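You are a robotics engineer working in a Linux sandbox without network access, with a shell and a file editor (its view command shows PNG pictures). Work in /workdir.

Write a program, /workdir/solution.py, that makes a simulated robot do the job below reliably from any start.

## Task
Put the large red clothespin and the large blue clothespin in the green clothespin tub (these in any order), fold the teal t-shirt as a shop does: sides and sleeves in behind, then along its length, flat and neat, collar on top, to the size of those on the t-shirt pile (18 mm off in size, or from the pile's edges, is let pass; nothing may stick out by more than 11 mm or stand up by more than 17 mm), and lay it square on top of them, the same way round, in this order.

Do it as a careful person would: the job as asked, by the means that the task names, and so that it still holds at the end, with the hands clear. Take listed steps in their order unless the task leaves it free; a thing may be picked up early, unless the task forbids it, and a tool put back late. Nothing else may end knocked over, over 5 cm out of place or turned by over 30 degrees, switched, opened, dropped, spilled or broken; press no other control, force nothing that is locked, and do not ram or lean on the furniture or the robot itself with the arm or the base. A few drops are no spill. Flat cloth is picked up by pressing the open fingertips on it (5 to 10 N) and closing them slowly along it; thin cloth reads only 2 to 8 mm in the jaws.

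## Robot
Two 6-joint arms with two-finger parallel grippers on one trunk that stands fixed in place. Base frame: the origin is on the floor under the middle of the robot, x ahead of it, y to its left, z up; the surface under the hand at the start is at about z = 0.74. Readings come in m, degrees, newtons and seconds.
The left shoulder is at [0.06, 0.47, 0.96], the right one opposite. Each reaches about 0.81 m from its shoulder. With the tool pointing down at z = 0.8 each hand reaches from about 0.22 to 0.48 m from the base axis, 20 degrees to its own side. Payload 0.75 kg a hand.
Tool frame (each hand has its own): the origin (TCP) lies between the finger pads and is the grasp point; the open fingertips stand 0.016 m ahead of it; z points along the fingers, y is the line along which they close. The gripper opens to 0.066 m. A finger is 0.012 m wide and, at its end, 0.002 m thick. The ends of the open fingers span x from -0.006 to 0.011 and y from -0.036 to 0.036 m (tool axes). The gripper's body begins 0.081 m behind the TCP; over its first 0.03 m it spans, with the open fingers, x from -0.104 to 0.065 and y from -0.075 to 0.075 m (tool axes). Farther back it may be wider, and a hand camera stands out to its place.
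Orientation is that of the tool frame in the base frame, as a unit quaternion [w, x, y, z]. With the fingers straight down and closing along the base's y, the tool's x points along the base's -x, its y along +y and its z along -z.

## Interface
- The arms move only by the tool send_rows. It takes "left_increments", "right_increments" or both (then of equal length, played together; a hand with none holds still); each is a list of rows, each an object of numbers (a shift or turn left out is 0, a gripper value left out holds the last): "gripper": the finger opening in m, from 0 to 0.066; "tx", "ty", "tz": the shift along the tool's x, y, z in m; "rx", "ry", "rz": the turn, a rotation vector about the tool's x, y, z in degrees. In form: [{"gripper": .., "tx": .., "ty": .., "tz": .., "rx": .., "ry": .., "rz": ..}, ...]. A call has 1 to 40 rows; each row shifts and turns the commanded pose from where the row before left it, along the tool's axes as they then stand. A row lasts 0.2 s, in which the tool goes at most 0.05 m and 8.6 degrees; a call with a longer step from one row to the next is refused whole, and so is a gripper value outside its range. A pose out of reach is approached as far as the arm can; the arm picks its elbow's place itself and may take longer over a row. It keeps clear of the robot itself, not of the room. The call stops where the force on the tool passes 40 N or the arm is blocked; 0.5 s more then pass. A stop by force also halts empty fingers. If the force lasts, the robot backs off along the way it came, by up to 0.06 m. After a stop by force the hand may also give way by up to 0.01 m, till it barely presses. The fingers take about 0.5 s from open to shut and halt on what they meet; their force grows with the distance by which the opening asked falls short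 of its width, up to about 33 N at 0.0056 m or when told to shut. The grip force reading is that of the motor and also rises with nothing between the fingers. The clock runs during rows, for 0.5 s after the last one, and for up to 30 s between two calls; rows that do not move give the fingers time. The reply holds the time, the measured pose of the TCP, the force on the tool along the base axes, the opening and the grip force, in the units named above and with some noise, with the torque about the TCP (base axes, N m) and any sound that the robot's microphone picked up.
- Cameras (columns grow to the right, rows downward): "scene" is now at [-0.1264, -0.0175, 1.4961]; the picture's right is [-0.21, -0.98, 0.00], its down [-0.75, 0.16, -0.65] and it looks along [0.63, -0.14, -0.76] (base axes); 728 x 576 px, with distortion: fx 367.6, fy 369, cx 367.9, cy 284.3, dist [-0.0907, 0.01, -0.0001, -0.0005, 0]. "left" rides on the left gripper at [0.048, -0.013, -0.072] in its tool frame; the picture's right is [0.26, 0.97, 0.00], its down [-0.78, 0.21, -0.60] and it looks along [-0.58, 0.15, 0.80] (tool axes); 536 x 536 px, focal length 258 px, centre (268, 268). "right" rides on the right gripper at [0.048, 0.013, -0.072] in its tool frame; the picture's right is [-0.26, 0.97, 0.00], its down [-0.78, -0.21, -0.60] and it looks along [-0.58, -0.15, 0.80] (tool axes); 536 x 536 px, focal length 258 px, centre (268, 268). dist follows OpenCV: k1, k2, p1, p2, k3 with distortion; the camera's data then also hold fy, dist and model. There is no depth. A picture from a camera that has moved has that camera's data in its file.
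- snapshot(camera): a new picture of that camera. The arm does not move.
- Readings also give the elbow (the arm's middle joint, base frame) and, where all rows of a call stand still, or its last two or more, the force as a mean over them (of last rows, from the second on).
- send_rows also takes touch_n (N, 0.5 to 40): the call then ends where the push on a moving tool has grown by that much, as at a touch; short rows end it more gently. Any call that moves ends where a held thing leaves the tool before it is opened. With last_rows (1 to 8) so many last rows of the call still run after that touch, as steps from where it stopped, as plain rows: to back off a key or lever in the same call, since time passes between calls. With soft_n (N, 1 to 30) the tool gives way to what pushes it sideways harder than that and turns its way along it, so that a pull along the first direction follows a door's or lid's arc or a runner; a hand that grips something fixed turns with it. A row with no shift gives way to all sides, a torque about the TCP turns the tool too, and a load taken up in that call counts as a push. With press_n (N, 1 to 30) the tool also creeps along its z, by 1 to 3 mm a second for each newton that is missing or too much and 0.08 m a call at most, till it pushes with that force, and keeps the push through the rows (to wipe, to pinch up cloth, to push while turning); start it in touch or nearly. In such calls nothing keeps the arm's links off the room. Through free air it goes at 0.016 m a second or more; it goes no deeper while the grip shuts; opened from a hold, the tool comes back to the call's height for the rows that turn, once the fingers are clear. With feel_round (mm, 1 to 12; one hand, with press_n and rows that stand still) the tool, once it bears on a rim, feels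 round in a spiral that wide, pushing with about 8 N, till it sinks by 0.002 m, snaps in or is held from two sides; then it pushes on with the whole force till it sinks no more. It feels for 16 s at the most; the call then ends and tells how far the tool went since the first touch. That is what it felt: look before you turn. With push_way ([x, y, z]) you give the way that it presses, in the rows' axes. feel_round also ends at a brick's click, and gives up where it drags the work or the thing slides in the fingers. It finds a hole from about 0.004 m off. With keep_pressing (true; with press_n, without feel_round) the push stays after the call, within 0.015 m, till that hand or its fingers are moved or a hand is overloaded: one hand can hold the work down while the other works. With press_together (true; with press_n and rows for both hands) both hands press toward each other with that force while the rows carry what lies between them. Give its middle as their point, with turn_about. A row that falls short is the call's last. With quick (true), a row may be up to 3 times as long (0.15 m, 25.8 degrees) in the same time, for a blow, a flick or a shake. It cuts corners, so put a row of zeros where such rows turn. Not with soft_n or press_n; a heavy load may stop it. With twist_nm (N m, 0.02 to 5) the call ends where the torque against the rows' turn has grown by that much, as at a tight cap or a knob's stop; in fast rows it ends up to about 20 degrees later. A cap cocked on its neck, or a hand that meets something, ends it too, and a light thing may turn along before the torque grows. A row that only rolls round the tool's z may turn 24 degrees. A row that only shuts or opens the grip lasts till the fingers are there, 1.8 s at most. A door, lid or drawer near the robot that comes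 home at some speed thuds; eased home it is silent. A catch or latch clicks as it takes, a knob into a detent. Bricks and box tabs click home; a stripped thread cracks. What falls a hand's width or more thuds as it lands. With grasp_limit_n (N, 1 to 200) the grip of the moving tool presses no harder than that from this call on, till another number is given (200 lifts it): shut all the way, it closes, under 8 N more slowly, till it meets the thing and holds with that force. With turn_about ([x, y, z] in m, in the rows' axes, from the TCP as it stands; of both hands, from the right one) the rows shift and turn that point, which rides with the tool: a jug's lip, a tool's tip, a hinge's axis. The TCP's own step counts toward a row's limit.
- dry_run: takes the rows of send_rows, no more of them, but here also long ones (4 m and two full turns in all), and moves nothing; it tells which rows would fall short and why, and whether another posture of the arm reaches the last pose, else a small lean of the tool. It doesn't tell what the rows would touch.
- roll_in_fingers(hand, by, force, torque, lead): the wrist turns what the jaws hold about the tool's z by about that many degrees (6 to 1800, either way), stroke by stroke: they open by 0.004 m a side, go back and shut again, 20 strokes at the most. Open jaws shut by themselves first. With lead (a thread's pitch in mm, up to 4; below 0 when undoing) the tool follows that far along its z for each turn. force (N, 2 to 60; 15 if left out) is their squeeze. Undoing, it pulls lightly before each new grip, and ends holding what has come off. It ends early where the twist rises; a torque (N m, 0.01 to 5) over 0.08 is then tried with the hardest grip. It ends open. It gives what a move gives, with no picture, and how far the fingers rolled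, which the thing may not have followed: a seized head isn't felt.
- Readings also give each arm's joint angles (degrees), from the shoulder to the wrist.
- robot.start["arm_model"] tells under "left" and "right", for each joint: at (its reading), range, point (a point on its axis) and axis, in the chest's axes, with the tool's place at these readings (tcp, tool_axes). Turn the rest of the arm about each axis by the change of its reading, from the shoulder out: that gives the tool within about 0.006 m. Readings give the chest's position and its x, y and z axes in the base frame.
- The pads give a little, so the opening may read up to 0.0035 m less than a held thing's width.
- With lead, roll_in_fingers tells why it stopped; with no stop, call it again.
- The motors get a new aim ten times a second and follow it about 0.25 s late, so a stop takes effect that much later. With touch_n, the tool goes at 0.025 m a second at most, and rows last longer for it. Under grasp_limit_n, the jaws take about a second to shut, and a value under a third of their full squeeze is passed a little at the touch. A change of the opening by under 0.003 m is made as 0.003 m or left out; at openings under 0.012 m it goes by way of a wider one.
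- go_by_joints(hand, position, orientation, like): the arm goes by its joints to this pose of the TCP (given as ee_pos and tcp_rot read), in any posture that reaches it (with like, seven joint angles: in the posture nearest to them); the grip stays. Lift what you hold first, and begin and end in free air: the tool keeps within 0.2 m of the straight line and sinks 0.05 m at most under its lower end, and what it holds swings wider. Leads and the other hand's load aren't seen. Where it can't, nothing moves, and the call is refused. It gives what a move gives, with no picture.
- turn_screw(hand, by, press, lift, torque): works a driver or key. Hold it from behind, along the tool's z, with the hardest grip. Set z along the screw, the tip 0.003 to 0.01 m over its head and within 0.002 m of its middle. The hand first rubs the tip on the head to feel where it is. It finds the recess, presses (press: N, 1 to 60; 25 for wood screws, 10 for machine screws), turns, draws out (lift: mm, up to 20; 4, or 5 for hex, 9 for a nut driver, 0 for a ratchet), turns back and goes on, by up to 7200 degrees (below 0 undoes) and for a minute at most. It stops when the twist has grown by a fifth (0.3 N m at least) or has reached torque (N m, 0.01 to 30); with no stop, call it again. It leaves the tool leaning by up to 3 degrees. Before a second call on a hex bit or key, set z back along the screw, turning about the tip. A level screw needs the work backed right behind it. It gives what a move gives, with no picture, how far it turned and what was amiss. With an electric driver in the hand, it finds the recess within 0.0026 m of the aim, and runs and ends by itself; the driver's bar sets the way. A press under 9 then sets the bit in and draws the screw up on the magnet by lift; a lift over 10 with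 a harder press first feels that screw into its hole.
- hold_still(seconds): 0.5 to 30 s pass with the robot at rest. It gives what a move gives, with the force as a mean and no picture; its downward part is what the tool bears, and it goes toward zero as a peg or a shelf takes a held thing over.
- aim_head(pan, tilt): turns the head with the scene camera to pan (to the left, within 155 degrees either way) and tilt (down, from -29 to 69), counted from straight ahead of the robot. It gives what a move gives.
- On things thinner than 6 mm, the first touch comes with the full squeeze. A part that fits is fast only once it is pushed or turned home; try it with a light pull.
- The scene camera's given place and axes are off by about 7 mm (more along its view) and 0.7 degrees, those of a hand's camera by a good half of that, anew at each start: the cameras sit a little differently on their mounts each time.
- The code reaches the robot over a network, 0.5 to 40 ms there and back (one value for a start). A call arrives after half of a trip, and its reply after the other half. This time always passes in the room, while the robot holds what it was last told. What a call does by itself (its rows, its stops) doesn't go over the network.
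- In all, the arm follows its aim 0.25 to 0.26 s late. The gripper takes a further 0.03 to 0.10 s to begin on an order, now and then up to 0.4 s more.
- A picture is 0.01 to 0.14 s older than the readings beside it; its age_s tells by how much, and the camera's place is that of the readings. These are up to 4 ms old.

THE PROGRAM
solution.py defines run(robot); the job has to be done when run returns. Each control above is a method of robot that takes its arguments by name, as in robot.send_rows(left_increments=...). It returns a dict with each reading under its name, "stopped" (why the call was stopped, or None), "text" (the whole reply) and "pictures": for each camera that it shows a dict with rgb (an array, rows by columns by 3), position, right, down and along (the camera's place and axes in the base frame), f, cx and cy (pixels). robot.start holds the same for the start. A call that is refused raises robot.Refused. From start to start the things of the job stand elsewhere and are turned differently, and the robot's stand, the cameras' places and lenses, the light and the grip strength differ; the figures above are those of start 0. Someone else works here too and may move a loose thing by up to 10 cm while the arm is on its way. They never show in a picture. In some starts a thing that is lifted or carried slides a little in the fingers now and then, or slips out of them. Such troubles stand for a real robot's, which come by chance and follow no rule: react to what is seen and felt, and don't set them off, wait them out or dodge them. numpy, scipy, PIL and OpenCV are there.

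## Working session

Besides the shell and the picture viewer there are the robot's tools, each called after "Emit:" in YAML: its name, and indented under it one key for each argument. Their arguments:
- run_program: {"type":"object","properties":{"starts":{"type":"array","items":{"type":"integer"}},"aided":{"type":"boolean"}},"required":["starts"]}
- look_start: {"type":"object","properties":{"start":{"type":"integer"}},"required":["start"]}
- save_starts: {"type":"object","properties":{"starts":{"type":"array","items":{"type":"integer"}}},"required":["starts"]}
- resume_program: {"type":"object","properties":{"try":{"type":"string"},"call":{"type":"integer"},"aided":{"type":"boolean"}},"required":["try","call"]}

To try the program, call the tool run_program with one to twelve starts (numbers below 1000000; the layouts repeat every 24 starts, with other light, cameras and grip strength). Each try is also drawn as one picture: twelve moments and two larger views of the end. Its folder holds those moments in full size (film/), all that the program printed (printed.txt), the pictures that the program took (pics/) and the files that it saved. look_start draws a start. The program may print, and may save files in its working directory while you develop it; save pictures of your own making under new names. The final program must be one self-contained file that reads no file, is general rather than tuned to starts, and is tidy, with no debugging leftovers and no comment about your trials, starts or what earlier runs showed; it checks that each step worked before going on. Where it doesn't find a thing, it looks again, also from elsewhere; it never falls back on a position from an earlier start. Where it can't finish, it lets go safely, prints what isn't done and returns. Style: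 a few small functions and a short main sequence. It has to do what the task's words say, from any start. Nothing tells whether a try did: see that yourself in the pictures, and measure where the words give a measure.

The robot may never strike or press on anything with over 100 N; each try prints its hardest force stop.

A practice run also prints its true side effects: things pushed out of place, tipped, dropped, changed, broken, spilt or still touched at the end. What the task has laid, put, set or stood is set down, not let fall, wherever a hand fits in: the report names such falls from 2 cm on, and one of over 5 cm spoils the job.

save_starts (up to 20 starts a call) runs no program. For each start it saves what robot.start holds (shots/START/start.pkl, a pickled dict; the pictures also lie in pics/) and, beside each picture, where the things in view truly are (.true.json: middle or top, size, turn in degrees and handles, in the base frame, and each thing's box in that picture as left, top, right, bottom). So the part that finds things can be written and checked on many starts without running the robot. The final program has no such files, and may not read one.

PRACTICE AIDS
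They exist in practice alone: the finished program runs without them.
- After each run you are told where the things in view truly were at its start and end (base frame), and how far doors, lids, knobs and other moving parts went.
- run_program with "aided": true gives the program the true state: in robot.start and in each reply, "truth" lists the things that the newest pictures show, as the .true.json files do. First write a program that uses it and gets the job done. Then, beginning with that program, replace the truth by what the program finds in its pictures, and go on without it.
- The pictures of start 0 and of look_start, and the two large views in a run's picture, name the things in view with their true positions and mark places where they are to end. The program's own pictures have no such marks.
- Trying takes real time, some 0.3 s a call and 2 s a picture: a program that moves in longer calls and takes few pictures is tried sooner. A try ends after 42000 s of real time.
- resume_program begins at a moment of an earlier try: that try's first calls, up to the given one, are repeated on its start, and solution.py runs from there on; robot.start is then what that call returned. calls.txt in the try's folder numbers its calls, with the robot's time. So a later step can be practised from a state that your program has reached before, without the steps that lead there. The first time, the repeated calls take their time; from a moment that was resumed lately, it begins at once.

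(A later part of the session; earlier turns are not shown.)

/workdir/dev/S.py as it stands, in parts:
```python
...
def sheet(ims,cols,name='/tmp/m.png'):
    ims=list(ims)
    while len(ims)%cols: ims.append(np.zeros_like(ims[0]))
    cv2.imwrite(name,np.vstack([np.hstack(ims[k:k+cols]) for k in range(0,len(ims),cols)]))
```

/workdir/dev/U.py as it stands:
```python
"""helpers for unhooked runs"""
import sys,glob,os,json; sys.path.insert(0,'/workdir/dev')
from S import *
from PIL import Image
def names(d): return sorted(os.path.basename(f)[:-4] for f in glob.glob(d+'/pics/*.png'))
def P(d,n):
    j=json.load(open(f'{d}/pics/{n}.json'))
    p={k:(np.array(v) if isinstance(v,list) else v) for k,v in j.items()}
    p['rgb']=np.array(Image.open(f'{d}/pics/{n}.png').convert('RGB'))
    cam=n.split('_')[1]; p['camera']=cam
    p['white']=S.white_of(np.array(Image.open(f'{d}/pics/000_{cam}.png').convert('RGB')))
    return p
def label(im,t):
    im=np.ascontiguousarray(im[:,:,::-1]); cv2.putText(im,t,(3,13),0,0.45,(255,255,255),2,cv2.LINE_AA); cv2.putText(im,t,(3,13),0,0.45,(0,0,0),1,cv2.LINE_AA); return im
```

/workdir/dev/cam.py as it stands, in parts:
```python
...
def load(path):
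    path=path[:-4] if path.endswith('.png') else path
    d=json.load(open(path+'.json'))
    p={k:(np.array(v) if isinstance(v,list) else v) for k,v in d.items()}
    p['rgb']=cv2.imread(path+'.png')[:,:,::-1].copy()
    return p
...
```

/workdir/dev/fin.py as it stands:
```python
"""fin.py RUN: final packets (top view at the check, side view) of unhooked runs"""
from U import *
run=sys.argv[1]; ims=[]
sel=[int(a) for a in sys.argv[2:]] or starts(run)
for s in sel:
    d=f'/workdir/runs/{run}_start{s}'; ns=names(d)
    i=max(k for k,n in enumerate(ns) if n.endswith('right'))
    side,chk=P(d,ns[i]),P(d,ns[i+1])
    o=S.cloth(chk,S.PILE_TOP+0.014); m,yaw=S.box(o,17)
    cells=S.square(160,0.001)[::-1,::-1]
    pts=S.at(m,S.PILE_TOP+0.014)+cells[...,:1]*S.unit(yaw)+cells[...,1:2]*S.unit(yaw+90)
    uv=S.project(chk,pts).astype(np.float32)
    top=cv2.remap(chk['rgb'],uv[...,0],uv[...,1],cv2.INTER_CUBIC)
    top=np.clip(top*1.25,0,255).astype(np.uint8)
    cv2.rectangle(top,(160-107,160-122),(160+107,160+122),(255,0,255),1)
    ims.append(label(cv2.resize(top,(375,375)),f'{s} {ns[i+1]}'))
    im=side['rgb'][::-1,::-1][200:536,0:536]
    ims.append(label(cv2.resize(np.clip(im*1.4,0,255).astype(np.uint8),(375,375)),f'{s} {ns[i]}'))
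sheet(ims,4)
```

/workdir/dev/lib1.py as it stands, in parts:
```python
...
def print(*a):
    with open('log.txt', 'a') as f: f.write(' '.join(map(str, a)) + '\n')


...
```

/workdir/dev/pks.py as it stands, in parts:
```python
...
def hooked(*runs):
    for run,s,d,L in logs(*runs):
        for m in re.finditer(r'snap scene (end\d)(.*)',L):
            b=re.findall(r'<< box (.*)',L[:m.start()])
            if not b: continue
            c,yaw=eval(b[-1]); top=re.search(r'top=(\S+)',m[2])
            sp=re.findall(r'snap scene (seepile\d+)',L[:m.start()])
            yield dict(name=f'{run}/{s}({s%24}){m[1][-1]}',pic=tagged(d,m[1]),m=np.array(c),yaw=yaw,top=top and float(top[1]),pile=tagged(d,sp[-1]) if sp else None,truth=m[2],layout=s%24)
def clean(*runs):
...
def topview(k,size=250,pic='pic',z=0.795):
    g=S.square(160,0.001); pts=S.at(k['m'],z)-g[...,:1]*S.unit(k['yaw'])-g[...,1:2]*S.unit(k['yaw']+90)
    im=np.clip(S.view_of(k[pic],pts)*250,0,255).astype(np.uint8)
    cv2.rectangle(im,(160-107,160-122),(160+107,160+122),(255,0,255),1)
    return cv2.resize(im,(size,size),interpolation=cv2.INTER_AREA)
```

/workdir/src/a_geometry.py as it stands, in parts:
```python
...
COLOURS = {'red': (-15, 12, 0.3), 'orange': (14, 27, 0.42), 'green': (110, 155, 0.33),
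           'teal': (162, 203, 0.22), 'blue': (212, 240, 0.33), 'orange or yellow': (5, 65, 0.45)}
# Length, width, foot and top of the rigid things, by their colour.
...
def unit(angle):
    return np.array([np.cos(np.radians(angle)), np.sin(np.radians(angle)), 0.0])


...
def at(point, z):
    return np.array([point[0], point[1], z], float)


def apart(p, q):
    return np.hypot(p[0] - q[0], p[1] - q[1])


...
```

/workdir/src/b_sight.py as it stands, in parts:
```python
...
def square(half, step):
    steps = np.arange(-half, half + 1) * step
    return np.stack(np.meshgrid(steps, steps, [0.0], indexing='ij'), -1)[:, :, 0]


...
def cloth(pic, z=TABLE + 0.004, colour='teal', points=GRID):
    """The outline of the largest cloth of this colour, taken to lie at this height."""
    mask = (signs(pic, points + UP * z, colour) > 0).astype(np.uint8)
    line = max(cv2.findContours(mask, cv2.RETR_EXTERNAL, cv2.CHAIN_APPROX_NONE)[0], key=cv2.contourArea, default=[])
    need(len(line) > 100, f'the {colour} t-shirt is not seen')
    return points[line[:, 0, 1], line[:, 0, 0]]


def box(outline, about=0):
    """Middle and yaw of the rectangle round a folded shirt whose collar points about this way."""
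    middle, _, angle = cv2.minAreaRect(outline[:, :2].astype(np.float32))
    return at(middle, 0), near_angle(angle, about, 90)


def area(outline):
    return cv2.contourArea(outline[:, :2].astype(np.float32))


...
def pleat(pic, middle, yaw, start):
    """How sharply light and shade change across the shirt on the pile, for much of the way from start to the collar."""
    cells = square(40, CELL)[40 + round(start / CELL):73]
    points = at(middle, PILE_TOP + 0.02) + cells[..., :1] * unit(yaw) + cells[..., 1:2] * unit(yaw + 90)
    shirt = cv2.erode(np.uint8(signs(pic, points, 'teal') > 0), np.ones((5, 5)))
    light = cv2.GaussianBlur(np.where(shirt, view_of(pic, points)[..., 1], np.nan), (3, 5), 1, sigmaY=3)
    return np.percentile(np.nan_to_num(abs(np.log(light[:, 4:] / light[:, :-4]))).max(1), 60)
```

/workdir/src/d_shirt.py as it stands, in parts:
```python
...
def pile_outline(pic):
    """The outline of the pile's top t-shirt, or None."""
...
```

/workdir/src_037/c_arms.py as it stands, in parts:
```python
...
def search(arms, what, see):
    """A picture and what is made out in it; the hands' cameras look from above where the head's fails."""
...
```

```bash
cd /workdir/dev; python3 fin.py 038 212 213 214 215 216 217; cp /tmp/m.png /tmp/m1.png; python3 fin.py 038 218 219 220 221 222 223; cp /tmp/m.png /tmp/m2.png; cat ../runs/038_*/printed.txt; grep -n -i "stop" ../runs/038_start220/calls.txt | head; ls ../runs/038_start220 ../runs/038_start220/film
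```

```text
Not done: the t-shirt (a crease stands up from the t-shirt)
../runs/038_start220:
calls.txt
film
film.png
pics
printed.txt
solution.py

../runs/038_start220/film:
00_0s.png
01_543s.png
02_865s.png
03_1051s.png
04_1218s.png
05_1318s.png
06_1356s.png
07_1464s.png
08_1531s.png
09_1612s.png
10_1627s.png
11_1639s.png
```

View /tmp/m1.png

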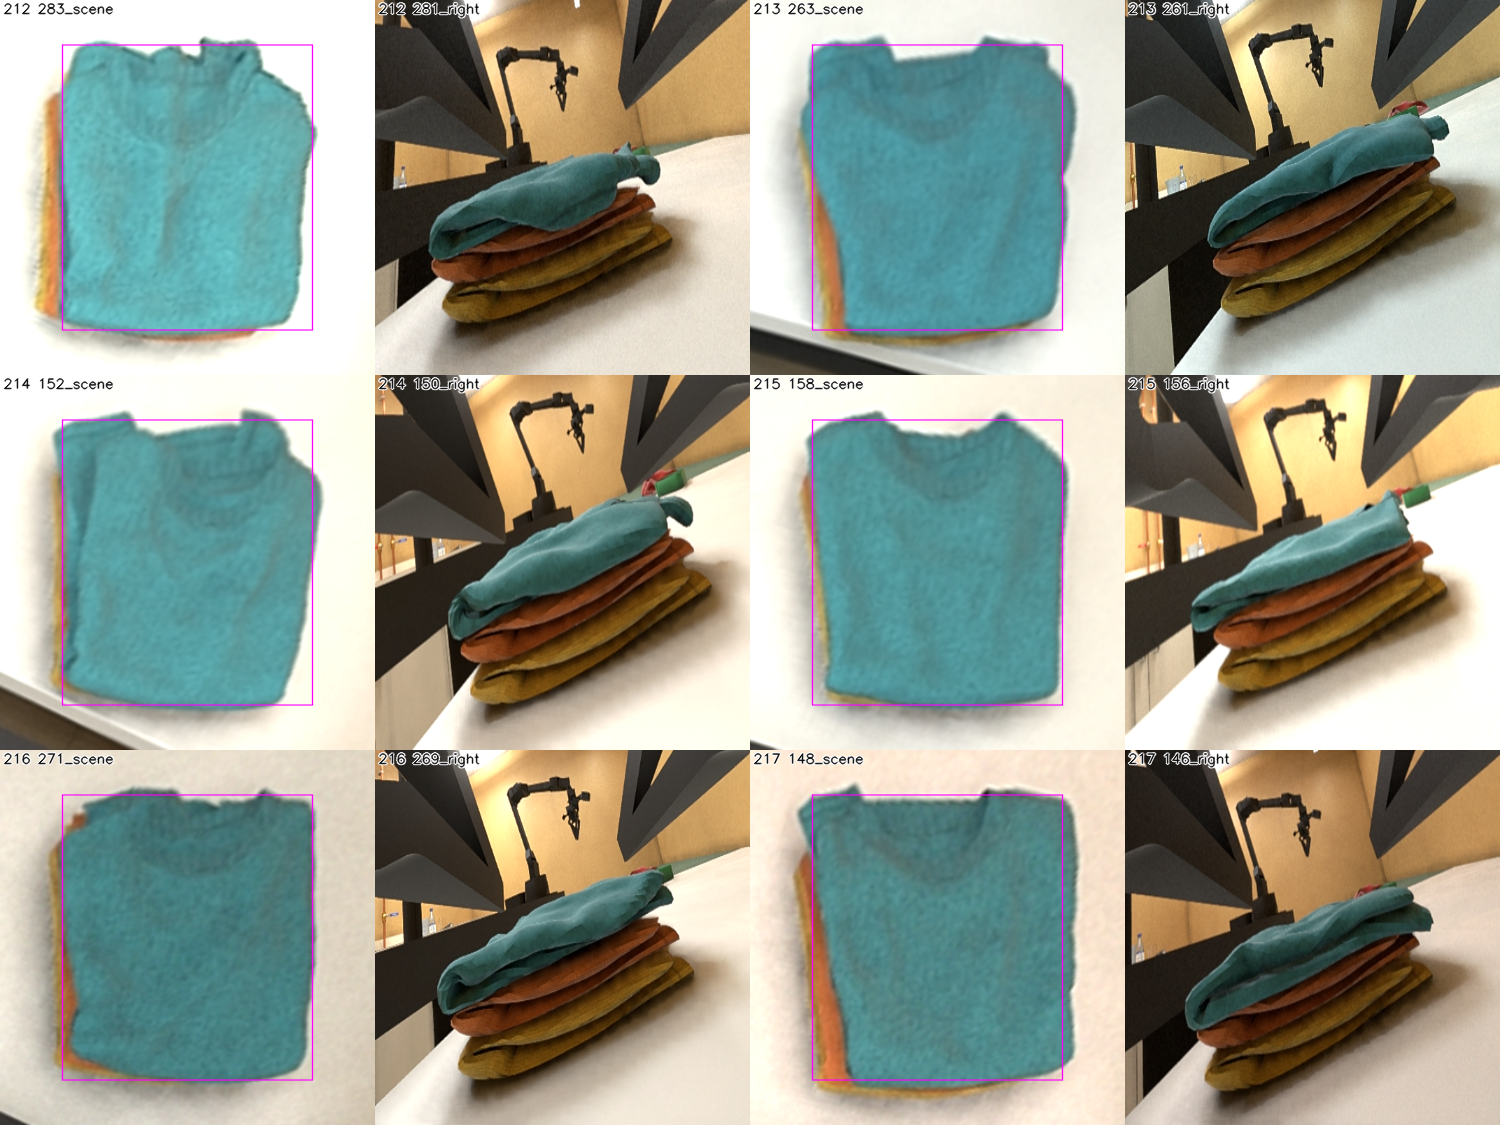

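View /tmp/m2.png

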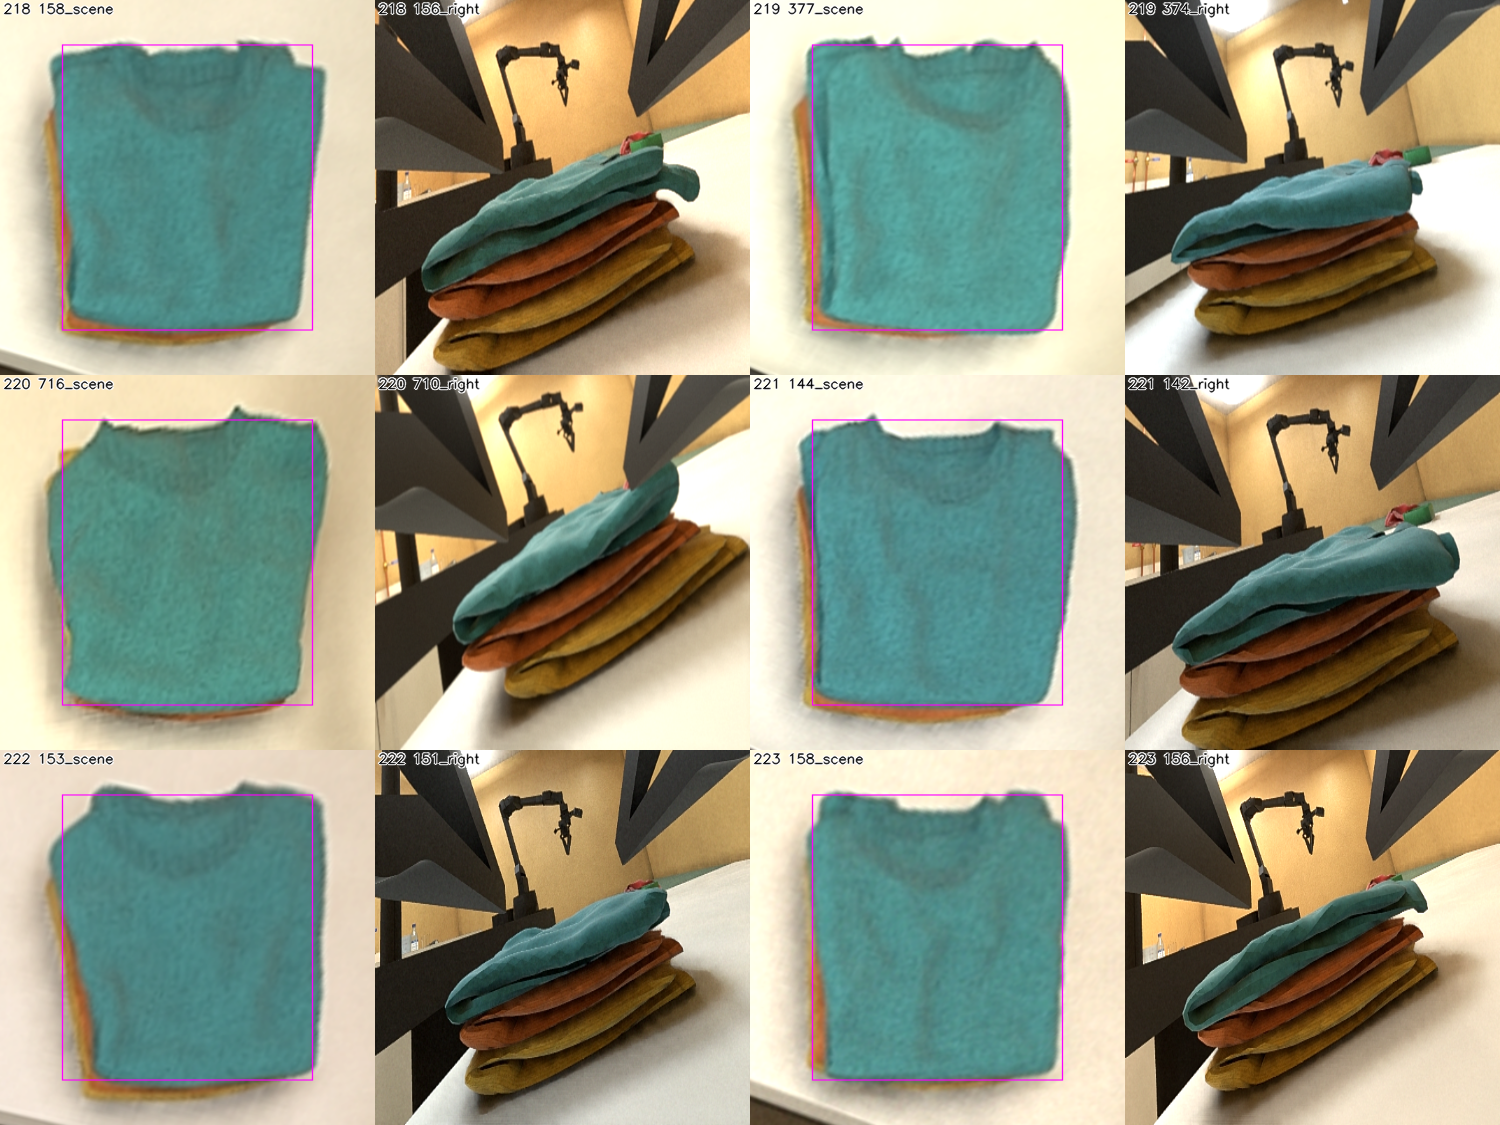

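```bash
cd /workdir/dev; cat > /tmp/q.py <<'E'
from pks import *
ims=[]
for s in range(212,224):
    d=f'/workdir/runs/038_start{s}'; ns=[n for n in names(d) if 'scene' in n]
    first=P(d,ns[3]); o0=None
    for n in ns[1:6]:
        o=S.pile_outline(P(d,n))
        if o is not None and o0 is None or o is not None and S.area(o)>S.area(o0): o0=o
    m0,y0=S.box(o0)
    best=None
    for n in ns[-6:]:
        p=P(d,n); o=S.cloth(p,S.PILE_TOP+0.014)
        if S.apart(S.box(o)[0],m0)<0.06 and (best is None or S.area(o)>S.area(best[2])): best=n,p,o
    n,p,o=best; m,yaw=S.box(o,y0)
    oo=o-m
    body,out,most=np.percentile([oo@S.unit(yaw+t) for t in (0,180,90,-90)],(95,98,100),axis=1)
    print(s,n,'moved mm',round(1000*S.apart(m,m0)),'turn',round(yaw-y0),'size98',np.round(1000*(out[::2]+out[1::2])),'sizemax',np.round(1000*(most[::2]+most[1::2])),'stick',np.round(1000*(most-body)))
    ims.append(label(topview(dict(m=m,yaw=yaw,pic=p),375),f'{s} {n}'))
sheet(ims,4)
E
PYTHONPATH=.:$PYTHONPATH python3 /tmp/q.py; cp /tmp/m.png /tmp/m1.png
cat > /tmp/q2.py <<'E'
from pks import *
ims=[]
for k in clean('038'):
    if k['name'][4:7] not in ('212','213','216','219','220'): continue
    o=S.cloth(k['pic'],S.PILE_TOP+0.014)-k['m']; yaw=k['yaw']
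    body,out,most=np.percentile([o@S.unit(yaw+t) for t in (0,180,90,-90)],(95,98,100),axis=1)
    out-=np.repeat([S.PILE_LENGTH,S.PILE_WIDTH],2)/2
    cells=S.square(250,0.001)[130:330]
    points=k['m']+cells[...,:1]*S.UP+cells[...,1:2]*S.unit(yaw)
    shirt,pile=(S.cloth(k['side'],0.8,c,points[:r])@np.c_[S.unit(yaw),S.UP] for c,r in (('teal',200),('orange or yellow',110)))
    pile=cv2.moments(pile.astype(np.float32)); tilt=pile['mu11']/pile['mu20']+0.06
    top=(shirt[:,1]-(shirt[:,0]-pile['m10']/pile['m00'])*tilt).max()-0.765*pile['m01']/pile['m00']
    print(k['name'],np.round(k['m'][:2],3),round(yaw),'pleat',round(S.pleat(k['pic'],k['m'],yaw,-0.07),3),'out',np.round(out*1000),'stick',np.round(1000*(most-body)),'m00',round(pile['m00'],4),'top',round(top,4))
    ims.append(label(topview(k,260),k['name']))
    im=k['side']['rgb'][::-1,::-1][200:536,0:336]
    ims.append(cv2.resize(np.clip(im*1.4,0,255).astype(np.uint8),(260,260))[:,:,::-1].copy())
sheet(ims,6)
E
PYTHONPATH=.:$PYTHONPATH python3 /tmp/q2.py; cp /tmp/m.png /tmp/m2.png
```

```text
212 289_scene moved mm 10 turn -5 size98 [250. 211.] sizemax [252. 214.] stick [3. 2. 1. 5.]
213 275_scene moved mm 7 turn 2 size98 [250. 224.] sizemax [250. 226.] stick [2. 0. 3. 2.]
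214 161_scene moved mm 15 turn -2 size98 [249. 221.] sizemax [251. 227.] stick [3. 1. 9. 4.]
215 164_scene moved mm 15 turn 4 size98 [249. 214.] sizemax [252. 218.] stick [4. 2. 6. 3.]
216 277_scene moved mm 9 turn 2 size98 [242. 212.] sizemax [246. 212.] stick [4. 2. 0. 2.]
217 154_scene moved mm 24 turn 2 size98 [249. 243.] sizemax [253. 248.] stick [ 6.  1. 11.  1.]
218 167_scene moved mm 2 turn 0 size98 [241. 241.] sizemax [243. 246.] stick [2. 2. 9. 3.]
219 383_scene moved mm 10 turn -9 size98 [250. 224.] sizemax [251. 227.] stick [2. 2. 4. 3.]
220 720_scene moved mm 16 turn 13 size98 [246. 256.] sizemax [249. 259.] stick [5. 2. 5. 4.]
221 150_scene moved mm 9 turn -10 size98 [241. 231.] sizemax [243. 234.] stick [6. 2. 5. 1.]
222 162_scene moved mm 3 turn -4 size98 [249. 238.] sizemax [251. 242.] stick [2. 1. 9. 2.]
223 167_scene moved mm 7 turn 2 size98 [239. 221.] sizemax [242. 224.] stick [4. 1. 4. 3.]
038/212(20)1 [ 0.405 -0.223] 21 pleat 0.082 out [12.  4. -6.  6.] stick [10.  2.  5.  2.] m00 0.0148 top 0.0721
038/212(20)2 [ 0.41  -0.227] 20 pleat 0.11 out [ 9. -1. -5.  3.] stick [4. 2. 3. 3.] m00 0.0182 top 0.0656
038/213(21)1 [ 0.416 -0.212] 20 pleat 0.079 out [ 9. -1.  5.  8.] stick [3. 1. 5. 4.] m00 0.0207 top 0.0675
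038/216(0)1 [ 0.386 -0.217] 24 pleat 0.079 out [ 7. -0.  8. 11.] stick [5. 2. 6. 4.] m00 0.0218 top 0.0709
038/216(0)2 [ 0.389 -0.232] 22 pleat 0.069 out [-3.  3.  1. -1.] stick [4. 2. 3. 2.] m00 0.0217 top 0.0754
038/219(3)1 [ 0.407 -0.234] 24 pleat 0.082 out [ 8. -2. 16. 10.] stick [7. 2. 2. 5.] m00 0.0182 top 0.0673
038/219(3)2 [ 0.406 -0.244] 24 pleat 0.065 out [-1.  5.  2.  9.] stick [6. 2. 3. 4.] m00 0.0154 top 0.0682
038/219(3)3 [ 0.403 -0.244] 24 pleat 0.082 out [4. 4. 1. 3.] stick [3. 2. 4. 1.] m00 0.0188 top 0.0661
038/220(4)1 [ 0.401 -0.244] 18 pleat 0.134 out [-17.  22.  -3.   0.] stick [11.  2.  1.  3.] m00 0.0208 top 0.0727
038/220(4)2 [ 0.4   -0.234] 21 pleat 0.161 out [ 7. -2.  5. -1.] stick [9. 2. 4. 3.] m00 0.0105 top 0.0909
038/220(4)3 [ 0.394 -0.236] 21 pleat 0.294 out [ -5.   4.  -1. -10.] stick [3. 2. 3. 2.] m00 0.0212 top 0.083
038/220(4)4 [ 0.398 -0.24 ] 21 pleat 0.218 out [-3.  8. -2. -1.] stick [2. 1. 3. 2.] m00 0.0213 top 0.0872
038/220(4)5 [ 0.411 -0.24 ] 19 pleat 0.047 out [ -28.   51. -105.  177.] stick [12.  7. 15.  9.] m00 0.0228 top 0.0758
```

View /tmp/m1.png

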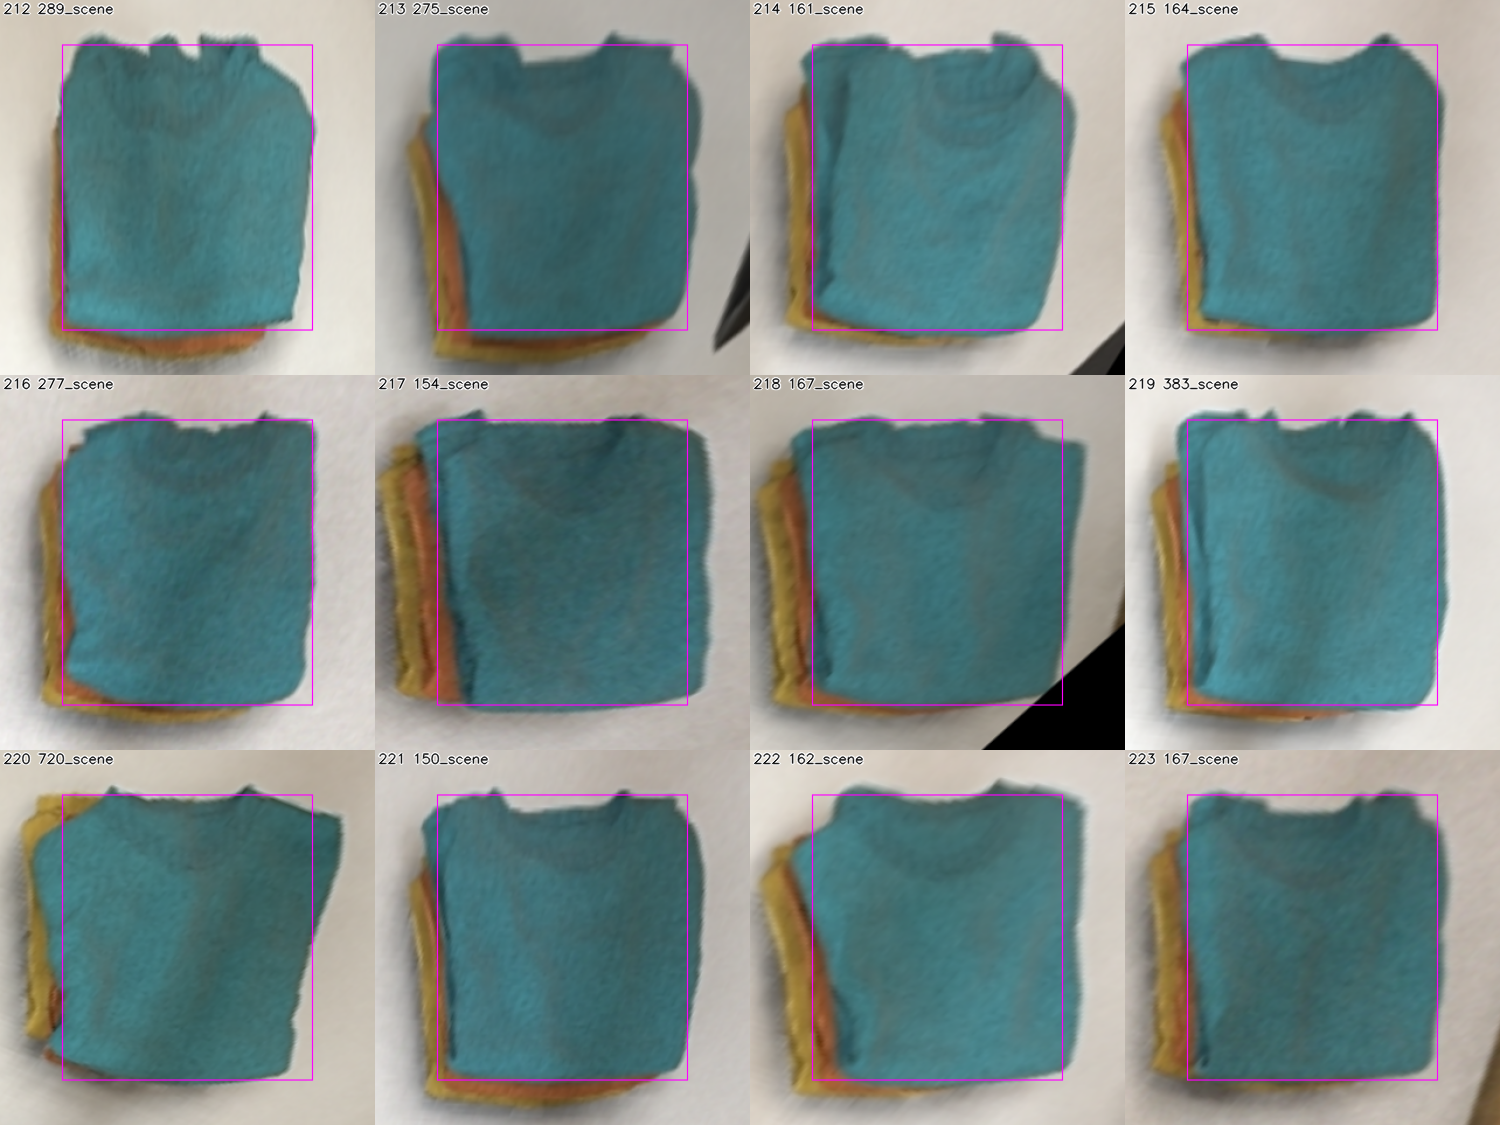

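View /tmp/m2.png

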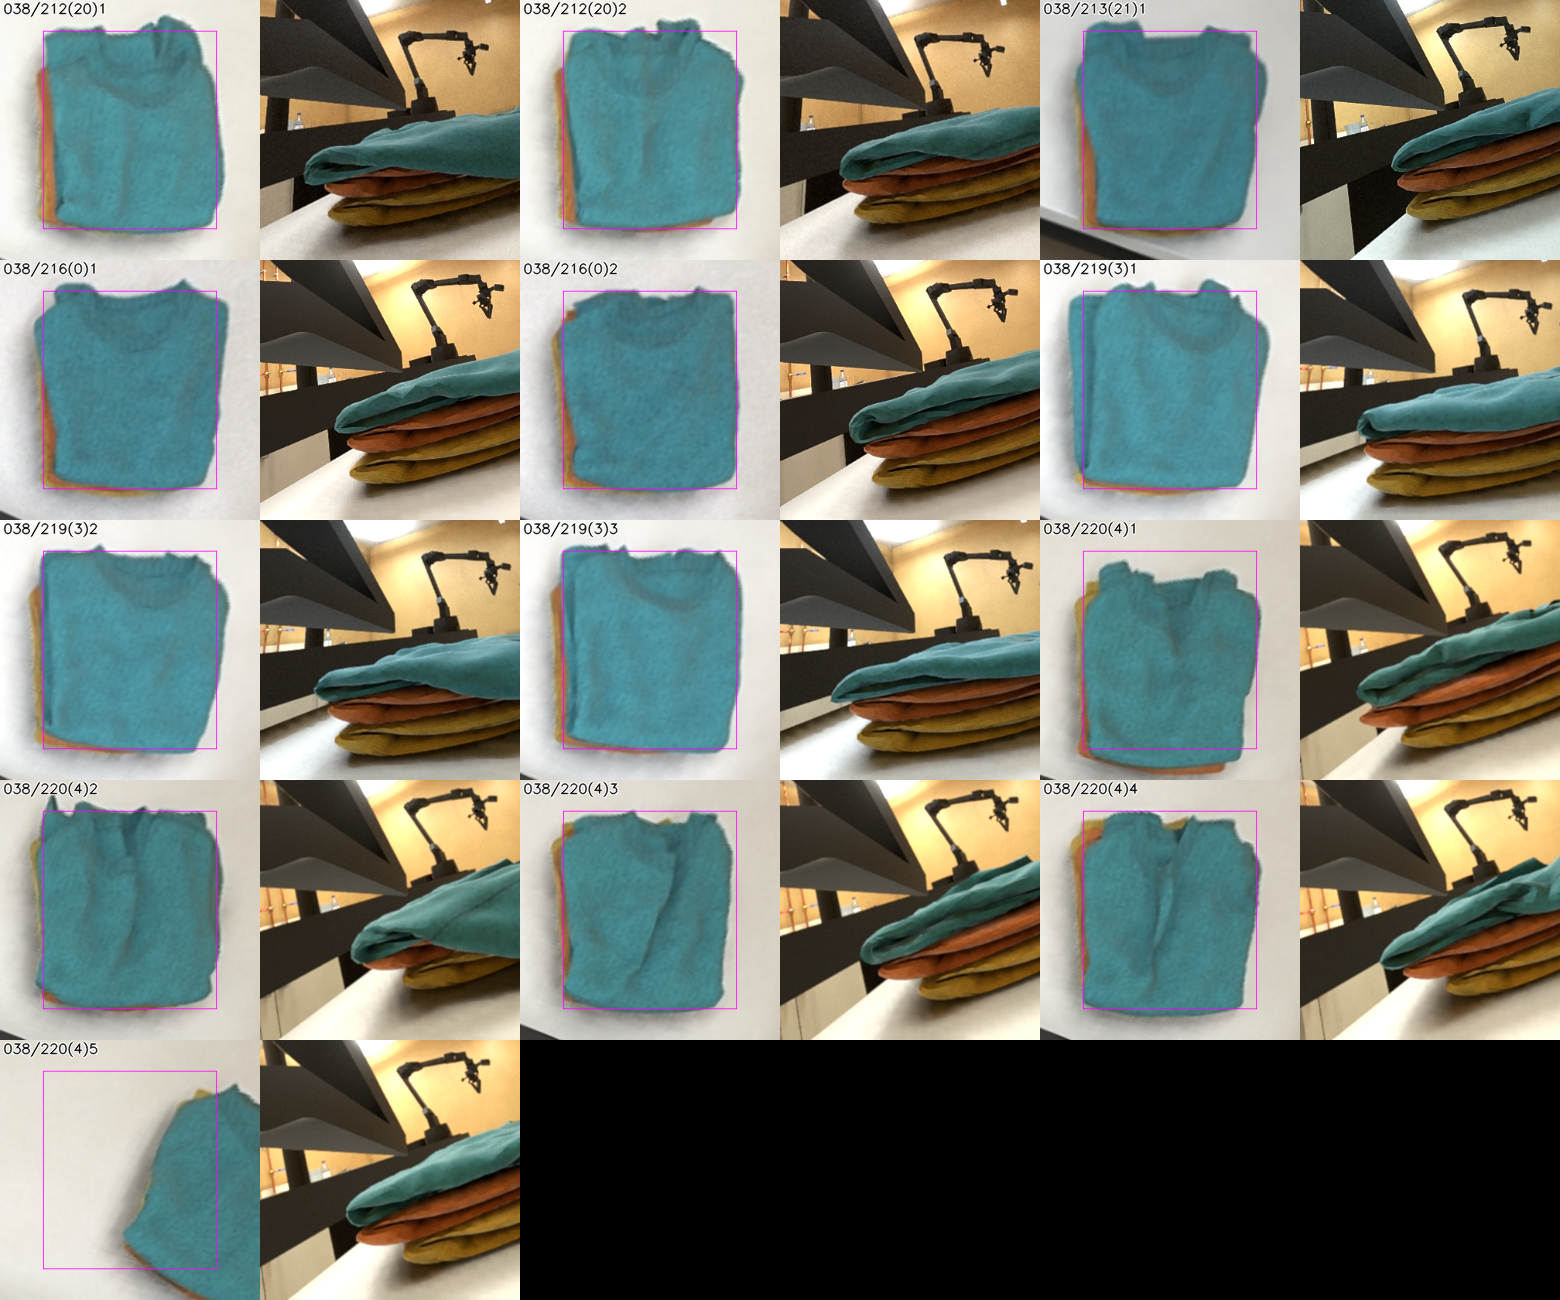

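View /workdir/runs/038_start217/film.png

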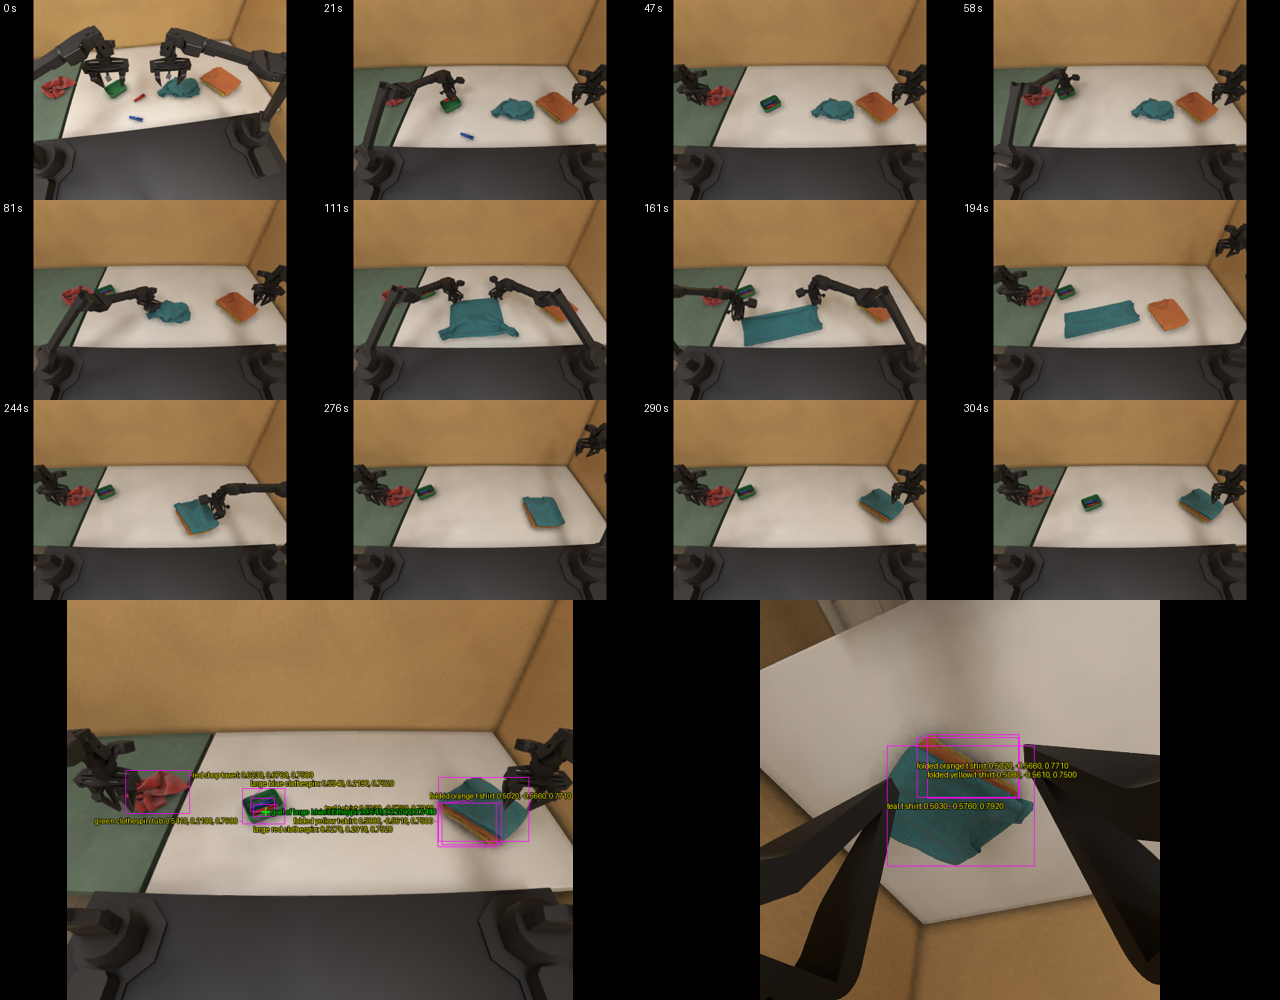

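```bash
cd /workdir/dev; cat > /tmp/q.py <<'E'
from pks import *
def size(o,yaw,q=98):
    e=np.percentile([o@S.unit(yaw+t) for t in (0,180,90,-90)],q,axis=1); return np.round(1000*(e[::2]+e[1::2]))
last={}
for k in clean('038'): last[int(k['name'][4:7])]=k
for s in range(212,224):
    if s==220: continue
    d=f'/workdir/runs/038_start{s}'; ns=[n for n in names(d) if 'scene' in n]; k=last[s]
    o0=max((o for o in (S.pile_outline(P(d,n)) for n in ns[1:6]) if o is not None),key=S.area); m0,y0=S.box(o0)
    oe=max((o for o in (S.cloth(P(d,n),S.PILE_TOP+0.014) for n in ns[-6:]) if S.apart(S.box(o)[0],m0)<0.06),key=S.area); m,yaw=S.box(oe,y0)
    op=S.pile_outline(k['pile']); oc=S.cloth(k['pic'],S.PILE_TOP+0.014)
    out=np.percentile([(oc-k['m'])@S.unit(k['yaw']+t) for t in (0,180,90,-90)],100,axis=1)-np.repeat([S.PILE_LENGTH,S.PILE_WIDTH],2)/2
    print(s,'| near: orange',size(op,k['yaw']),'teal',size(oc,k['yaw']),'max',size(oc,k['yaw'],100),'edges',np.round(out*1000),'| home: orange',size(o0,y0),'teal',size(oe,yaw), np.round(m0[:2],2),round(y0))
E
PYTHONPATH=.:$PYTHONPATH python3 /tmp/q.py; grep -h "snap scene end" ../runs/036_start18[0-2]/printed.txt | cut -c1-400; ls ../runs/038_start217/pics | tail -5; ls ../shots | head -3; cat ../shots/0/pics/000_scene.true.json | head -c 2500
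```

```text
212 | near: orange [230. 205.] teal [252. 212.] max [255. 216.] edges [12. -0. -4.  5.] | home: orange [229. 206.] teal [250. 211.] [ 0.44 -0.56] -26
213 | near: orange [230. 208.] teal [252. 228.] max [254. 231.] edges [11. -0.  7.  9.] | home: orange [232. 210.] teal [250. 224.] [ 0.61 -0.53] -2
214 | near: orange [231. 208.] teal [251. 224.] max [254. 228.] edges [ 5.  5. 12.  2.] | home: orange [229. 212.] teal [249. 221.] [ 0.43 -0.65] 1
215 | near: orange [229. 207.] teal [253. 213.] max [256. 218.] edges [-2. 14.  2.  1.] | home: orange [230. 207.] teal [249. 214.] [ 0.48 -0.49] 2
216 | near: orange [231. 208.] teal [244. 216.] max [249. 218.] edges [1. 4. 3. 1.] | home: orange [231. 209.] teal [242. 212.] [ 0.48 -0.53] -2
217 | near: orange [238. 214.] teal [252. 227.] max [258. 232.] edges [ 9.  5.  7. 10.] | home: orange [239. 222.] teal [249. 243.] [ 0.52 -0.56] 32
218 | near: orange [230. 207.] teal [242. 227.] max [244. 231.] edges [ 4. -3.  5. 11.] | home: orange [233. 215.] teal [241. 241.] [ 0.49 -0.69] 17
219 | near: orange [234. 212.] teal [252. 219.] max [254. 221.] edges [6. 5. 2. 4.] | home: orange [236. 214.] teal [250. 224.] [ 0.44 -0.52] 13
221 | near: orange [230. 208.] teal [240. 230.] max [245. 234.] edges [ 9. -9.  6. 13.] | home: orange [231. 209.] teal [241. 231.] [ 0.49 -0.5 ] 11
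222 | near: orange [235. 211.] teal [257. 229.] max [261. 232.] edges [13.  5.  9.  9.] | home: orange [238. 218.] teal [249. 238.] [ 0.55 -0.62] 22
223 | near: orange [231. 206.] teal [249. 218.] max [251. 221.] edges [ 0.  7.  9. -3.] | home: orange [231. 209.] teal [239. 221.] [ 0.58 -0.56] 17
157_scene.png
159_scene.json
159_scene.png
165_scene.json
165_scene.png
0
1
10
{"time_s": 0.0, "things": [{"name": "large red clothespin", "centre": [0.292, 0.067, 0.748], "size": [0.084, 0.018, 0.016], "yaw": 167.0, "tilt": 0, "foot_top_z": [0.74, 0.756], "box": [288, 347, 301, 384]}, {"name": "peg tub", "top": [0.553, 0.215, 0.744], "size": [0.124, 0.094], "yaw": -64.0}, {"name": "large blue clothespin", "centre": [0.448, 0.064, 0.748], "size": [0.084, 0.018, 0.016], "yaw": -96.0, "tilt": 0, "foot_top_z": [0.74, 0.756], "box": [274, 304, 308, 315]}, {"name": "teal t-shirt", "centre": [0.483, -0.173, 0.768], "corners": [[0.382, -0.202, 0.742], [0.463, -0.311, 0.766], [0.597, -0.217, 0.742], [0.514, -0.021, 0.77]], "top_z": 0.819, "own_corners": [[0.485, -0.216, 0.743], [0.425, -0.2, 0.741], [0.506, -0.033, 0.741], [0.524, -0.251, 0.745]], "lies_open": 0.22, "neck": [0.539, -0.223, 0.742], "box": [320, 253, 434, 314]}]}
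```

```bash
cd /workdir/dev; ls ../runs/036_start181 | head -20; cat S.py; grep -h "snap scene end" ../runs/036_start18[0-2]/*.txt | cut -c1-500; python3 - <<'E'
import json,glob
for f in sorted(glob.glob('/workdir/shots/[0-5]/pics/000_*.true.json')):
    for t in json.load(open(f))['things']:
        if 'fold' in t['name'] or 'pile' in t['name']: print(f[15:],t)
E
cat dbg.py 2>/dev/null | head -80; ls
```

```text
calls.txt
film
film.png
log.txt
pics
printed.txt
solution.py
tag_checkedges0.npz
tag_checkedges1.npz
tag_checksideR0.npz
tag_checksideR1.npz
tag_drapeevenly0.npz
tag_drapeevenly1.npz
tag_drapeevenly2.npz
tag_end1.npz
tag_end2.npz
tag_final.npz
tag_find0.npz
tag_find1.npz
tag_find2.npz
import sys,re,glob,os,types; sys.path.insert(0,'/workdir/dev')
from view import *
def source(d='src'):
    S=types.ModuleType('S'); exec(''.join(open(f'/workdir/{d}/{f}.py').read() for f in ('a_geometry','b_sight','c_arms','d_shirt')),S.__dict__); return S
S=source()
def starts(run): return sorted([int(d.split('start')[-1]) for d in glob.glob(f'/workdir/runs/{run}_start*')])
def logs(*runs):
    for run in runs:
        for s in starts(run):
            d=f'/workdir/runs/{run}_start{s}'
            if os.path.exists(d+'/log.txt'): yield run,s,d,open(d+'/log.txt').read()
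def sheet(ims,cols,name='/tmp/m.png'):
    ims=list(ims)
    while len(ims)%cols: ims.append(np.zeros_like(ims[0]))
    cv2.imwrite(name,np.vstack([np.hstack(ims[k:k+cols]) for k in range(0,len(ims),cols)]))
#127 snap scene end1 own=[[0.459, -0.08, 0.78], [0.511, -0.224, 0.788], [0.414, -0.179, 0.788], [0.426, -0.219, 0.791]] neck=[0.481, -0.179, 0.789] open=0.3 top=0.81 [[0.239, -0.17, 0.799], [0.309, -0.354, 0.792], [0.521, -0.268, 0.789], [0.446, -0.064, 0.784]] [ 0.017 -0.004  0.   ]
#117 snap scene end1 own=[[0.511, -0.09, 0.742], [0.55, -0.275, 0.788], [0.48, -0.233, 0.788], [0.46, -0.208, 0.789]] neck=[0.532, -0.22, 0.788] open=0.32 top=0.809 [[0.295, -0.15, 0.794], [0.328, -0.357, 0.793], [0.54, -0.336, 0.782], [0.512, -0.081, 0.748]] [0.021 0.008 0.   ]
#269 snap scene end2 own=[[0.521, -0.181, 0.795], [0.56, -0.271, 0.784], [0.453, -0.23, 0.787], [0.456, -0.235, 0.796]] neck=[0.514, -0.22, 0.799] open=0.31 top=0.811 [[0.279, -0.174, 0.794], [0.333, -0.367, 0.786], [0.56, -0.299, 0.773], [0.509, -0.123, 0.777]] [0.021 0.001 0.   ]
#117 snap scene end1 own=[[0.497, -0.113, 0.791], [0.525, -0.226, 0.791], [0.429, -0.211, 0.788], [0.422, -0.263, 0.793]] neck=[0.489, -0.19, 0.798] open=0.3 top=0.811 [[0.255, -0.172, 0.797], [0.328, -0.367, 0.792], [0.549, -0.264, 0.793], [0.482, -0.084, 0.78]] [-0.013 -0.025  0.   ]
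#231 snap scene end2 own=[[0.502, -0.127, 0.788], [0.525, -0.219, 0.794], [0.43, -0.2, 0.789], [0.469, -0.238, 0.793]] neck=[0.514, -0.207, 0.798] open=0.29 top=0.812 [[0.273, -0.165, 0.793], [0.319, -0.349, 0.796], [0.528, -0.309, 0.78], [0.486, -0.089, 0.783]] [-0.009 -0.02   0.   ]
S.py
U.py
b.sh
cam.py
chain.py
crop.py
e.py
e014.py
e015.py
e016.py
e017.py
e018.py
e019.py
ed.py
fake.py
fin.py
final_037.py
hooks.py
lay.py
lib0.py
lib1.py
lib2.py
lib3.py
lib4.py
mk.py
mont.py
pk.py
pk2.py
pks.py
t.py
tl.py
trailview.py
true.py
truthof.py
view.py
x.py
x025.py
x026.py
x027.py
x028.py
x029.py
x030.py
x031.py
x032.py
x033.py
x034.py
```

```bash
cd /workdir/dev; cat > /tmp/q.py <<'E'
from pks import *
A=[]
for k in hooked('033','034','036'):
    m=re.search(r'top=\S+ (\[\[.*?\]\])',k['truth'])
    if not m: continue
    c=np.array(eval(m[1])); p=k['pic']
    o=S.cloth(p,S.PILE_TOP+0.014)
    cam=p['position']; cp=cam+(c-cam)*((0.795-cam[2])/(c[:,2]-cam[2]))[:,None]
    r=[]
    for i in (0,1):
        d=S.at(c[i+2]-c[i],0); L=np.linalg.norm(d); d/=L
        ext=np.ptp(o@d); r+=[ext-L,ext-(cp[i+2]-cp[i])@d]
    v=S.unit(k['yaw']+90); u=S.unit(k['yaw'])
    e=np.percentile([o@v,-o@v],98,axis=1).sum()
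    A.append(r+[e,np.ptp(c@v),np.percentile([o@u,-o@u],98,axis=1).sum(),np.ptp(c@u)])
    print(k['name'],np.round(1000*np.array(A[-1])))
print(np.round(1000*np.median(A,0),1))
E
PYTHONPATH=.:$PYTHONPATH python3 /tmp/q.py | tail -32; grep -h -m2 -i "orange" ../runs/036_start181/log.txt | cut -c1-600; grep -rh -m1 "folded orange" ../runs/0[0-2]*_start*/*.txt 2>/dev/null | head -3 | cut -c1-900
```

```text
034/144(0)2 [ -2.   1.  -7.  -4. 220. 222. 243. 219.]
034/145(1)1 [ -6.  -1. -12.  -7. 225. 201. 244. 234.]
034/147(3)1 [ -6.   3.  -6.  -1. 227. 219. 249. 235.]
034/151(7)1 [ -5.  16. -10.  -4. 232. 193. 242. 246.]
034/153(9)1 [-17. -11. -18. -16. 217. 218. 234. 230.]
034/154(10)1 [ -2.  -4.  -2.  -2. 213. 198. 255. 234.]
034/157(13)1 [-12.   1. -11.  -7. 213. 203. 249. 246.]
034/159(15)1 [ -3.   1.  -6.  -5. 220. 217. 249. 232.]
034/161(17)1 [-15.  -0.  -8.  -0. 211. 188. 249. 247.]
034/163(19)1 [ -3.  14.  -9.  -1. 222. 207. 242. 223.]
034/167(23)1 [ -9.  -1.  -5.  -4. 233. 211. 244. 222.]
036/172(4)1 [ -2.  11.  -6.  -3. 227. 220. 254. 244.]
036/172(4)2 [  1.   7.  -8.  -4. 219. 211. 237. 221.]
036/174(6)1 [ -6.  -3. -10.  -7. 240. 237. 254. 248.]
036/174(6)2 [-12.   3.  -9.  -6. 221. 197. 254. 249.]
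036/175(7)1 [-21.  12.  -6.  -1. 219. 213. 249. 233.]
036/175(7)2 [ -3.  16. -11.  -4. 245. 200. 248. 239.]
036/179(11)1 [ -3.  11.  -9.  -7. 256. 212. 258. 236.]
036/179(11)2 [ -3.  -2.  -5.  -2. 216. 206. 247. 233.]
036/180(12)1 [-18. -10. -13.  -9. 227. 217. 237. 245.]
036/181(13)1 [-12.   0. -23.  -6. 259. 256. 237. 233.]
036/181(13)2 [-21.   0.  -9.  -2. 247. 200. 240. 238.]
036/182(14)1 [ -3.   0.  -4.   1. 230. 210. 255. 244.]
036/182(14)2 [-17.  -3.  -6.  -1. 220. 222. 248. 241.]
036/183(15)1 [ -1.  13.  -6.  -2. 224. 232. 259. 225.]
036/183(15)2 [  1.  -0.  -3.   0. 226. 215. 246. 225.]
036/184(16)1 [-11.   3.  -6.  -1. 226. 203. 243. 242.]
036/184(16)2 [-12.   5.  -4.  -1. 261. 222. 251. 236.]
036/188(20)1 [-20.  -3.  -9.  -4. 222. 231. 246. 240.]
036/189(21)1 [-10.   2.  -8.  -2. 237. 217. 245. 236.]
036/189(21)2 [ -6.   8.  -5.  -5. 246. 208. 278. 264.]
[ -6.3   1.3  -6.3  -2.9 223.9 212.8 247.7 236.2]
   PILE init0 {'orange': [[0.413, -0.352, 0.771], -119.0, 0, [0.761, 0.781]], 'yellow': [[0.423, -0.349, 0.75], -122.0, 0, [0.738, 0.762]]}
   PILE seepile0 {'orange': [[0.413, -0.352, 0.771], -119.0, 0, [0.761, 0.781]], 'yellow': [[0.423, -0.349, 0.75], -122.0, 0, [0.738, 0.762]]}
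{'stopped': None, 'text': 'right hand would fall short: row 2 (row 2: the arm is stretched; short by 0.532 m and 0.0 degrees; no clear posture reaches the last pose from here)', 'right hand would fall short': 'row 2 (row 2: the arm is stretched; short by 0.532 m and 0.0 degrees; no clear posture reaches the last pose from here)', 'truth': [{'name': 'large red clothespin', 'centre': [0.292, 0.067, 0.748], 'size': [0.084, 0.018, 0.016], 'yaw': 167.0, 'tilt': 0, 'foot_top_z': [0.74, 0.756]}, {'name': 'peg tub', 'top': [0.553, 0.215, 0.744], 'size': [0.124, 0.094], 'yaw': -64.0}, {'name': 'large blue clothespin', 'centre': [0.448, 0.064, 0.748], 'size': [0.084, 0.018, 0.016], 'yaw': -96.0, 'tilt': 0, 'foot_top_z': [0.74, 0.756]}, {'name': 'teal t-shirt', 'centre': [0.483, -0.173, 0.768], 'corners': [[0.382, -0.202, 0.742], [0.463, -0.311, 0.766], [0.597, -0.217, 0.742], [0.514, -0.021, 0.77]
```

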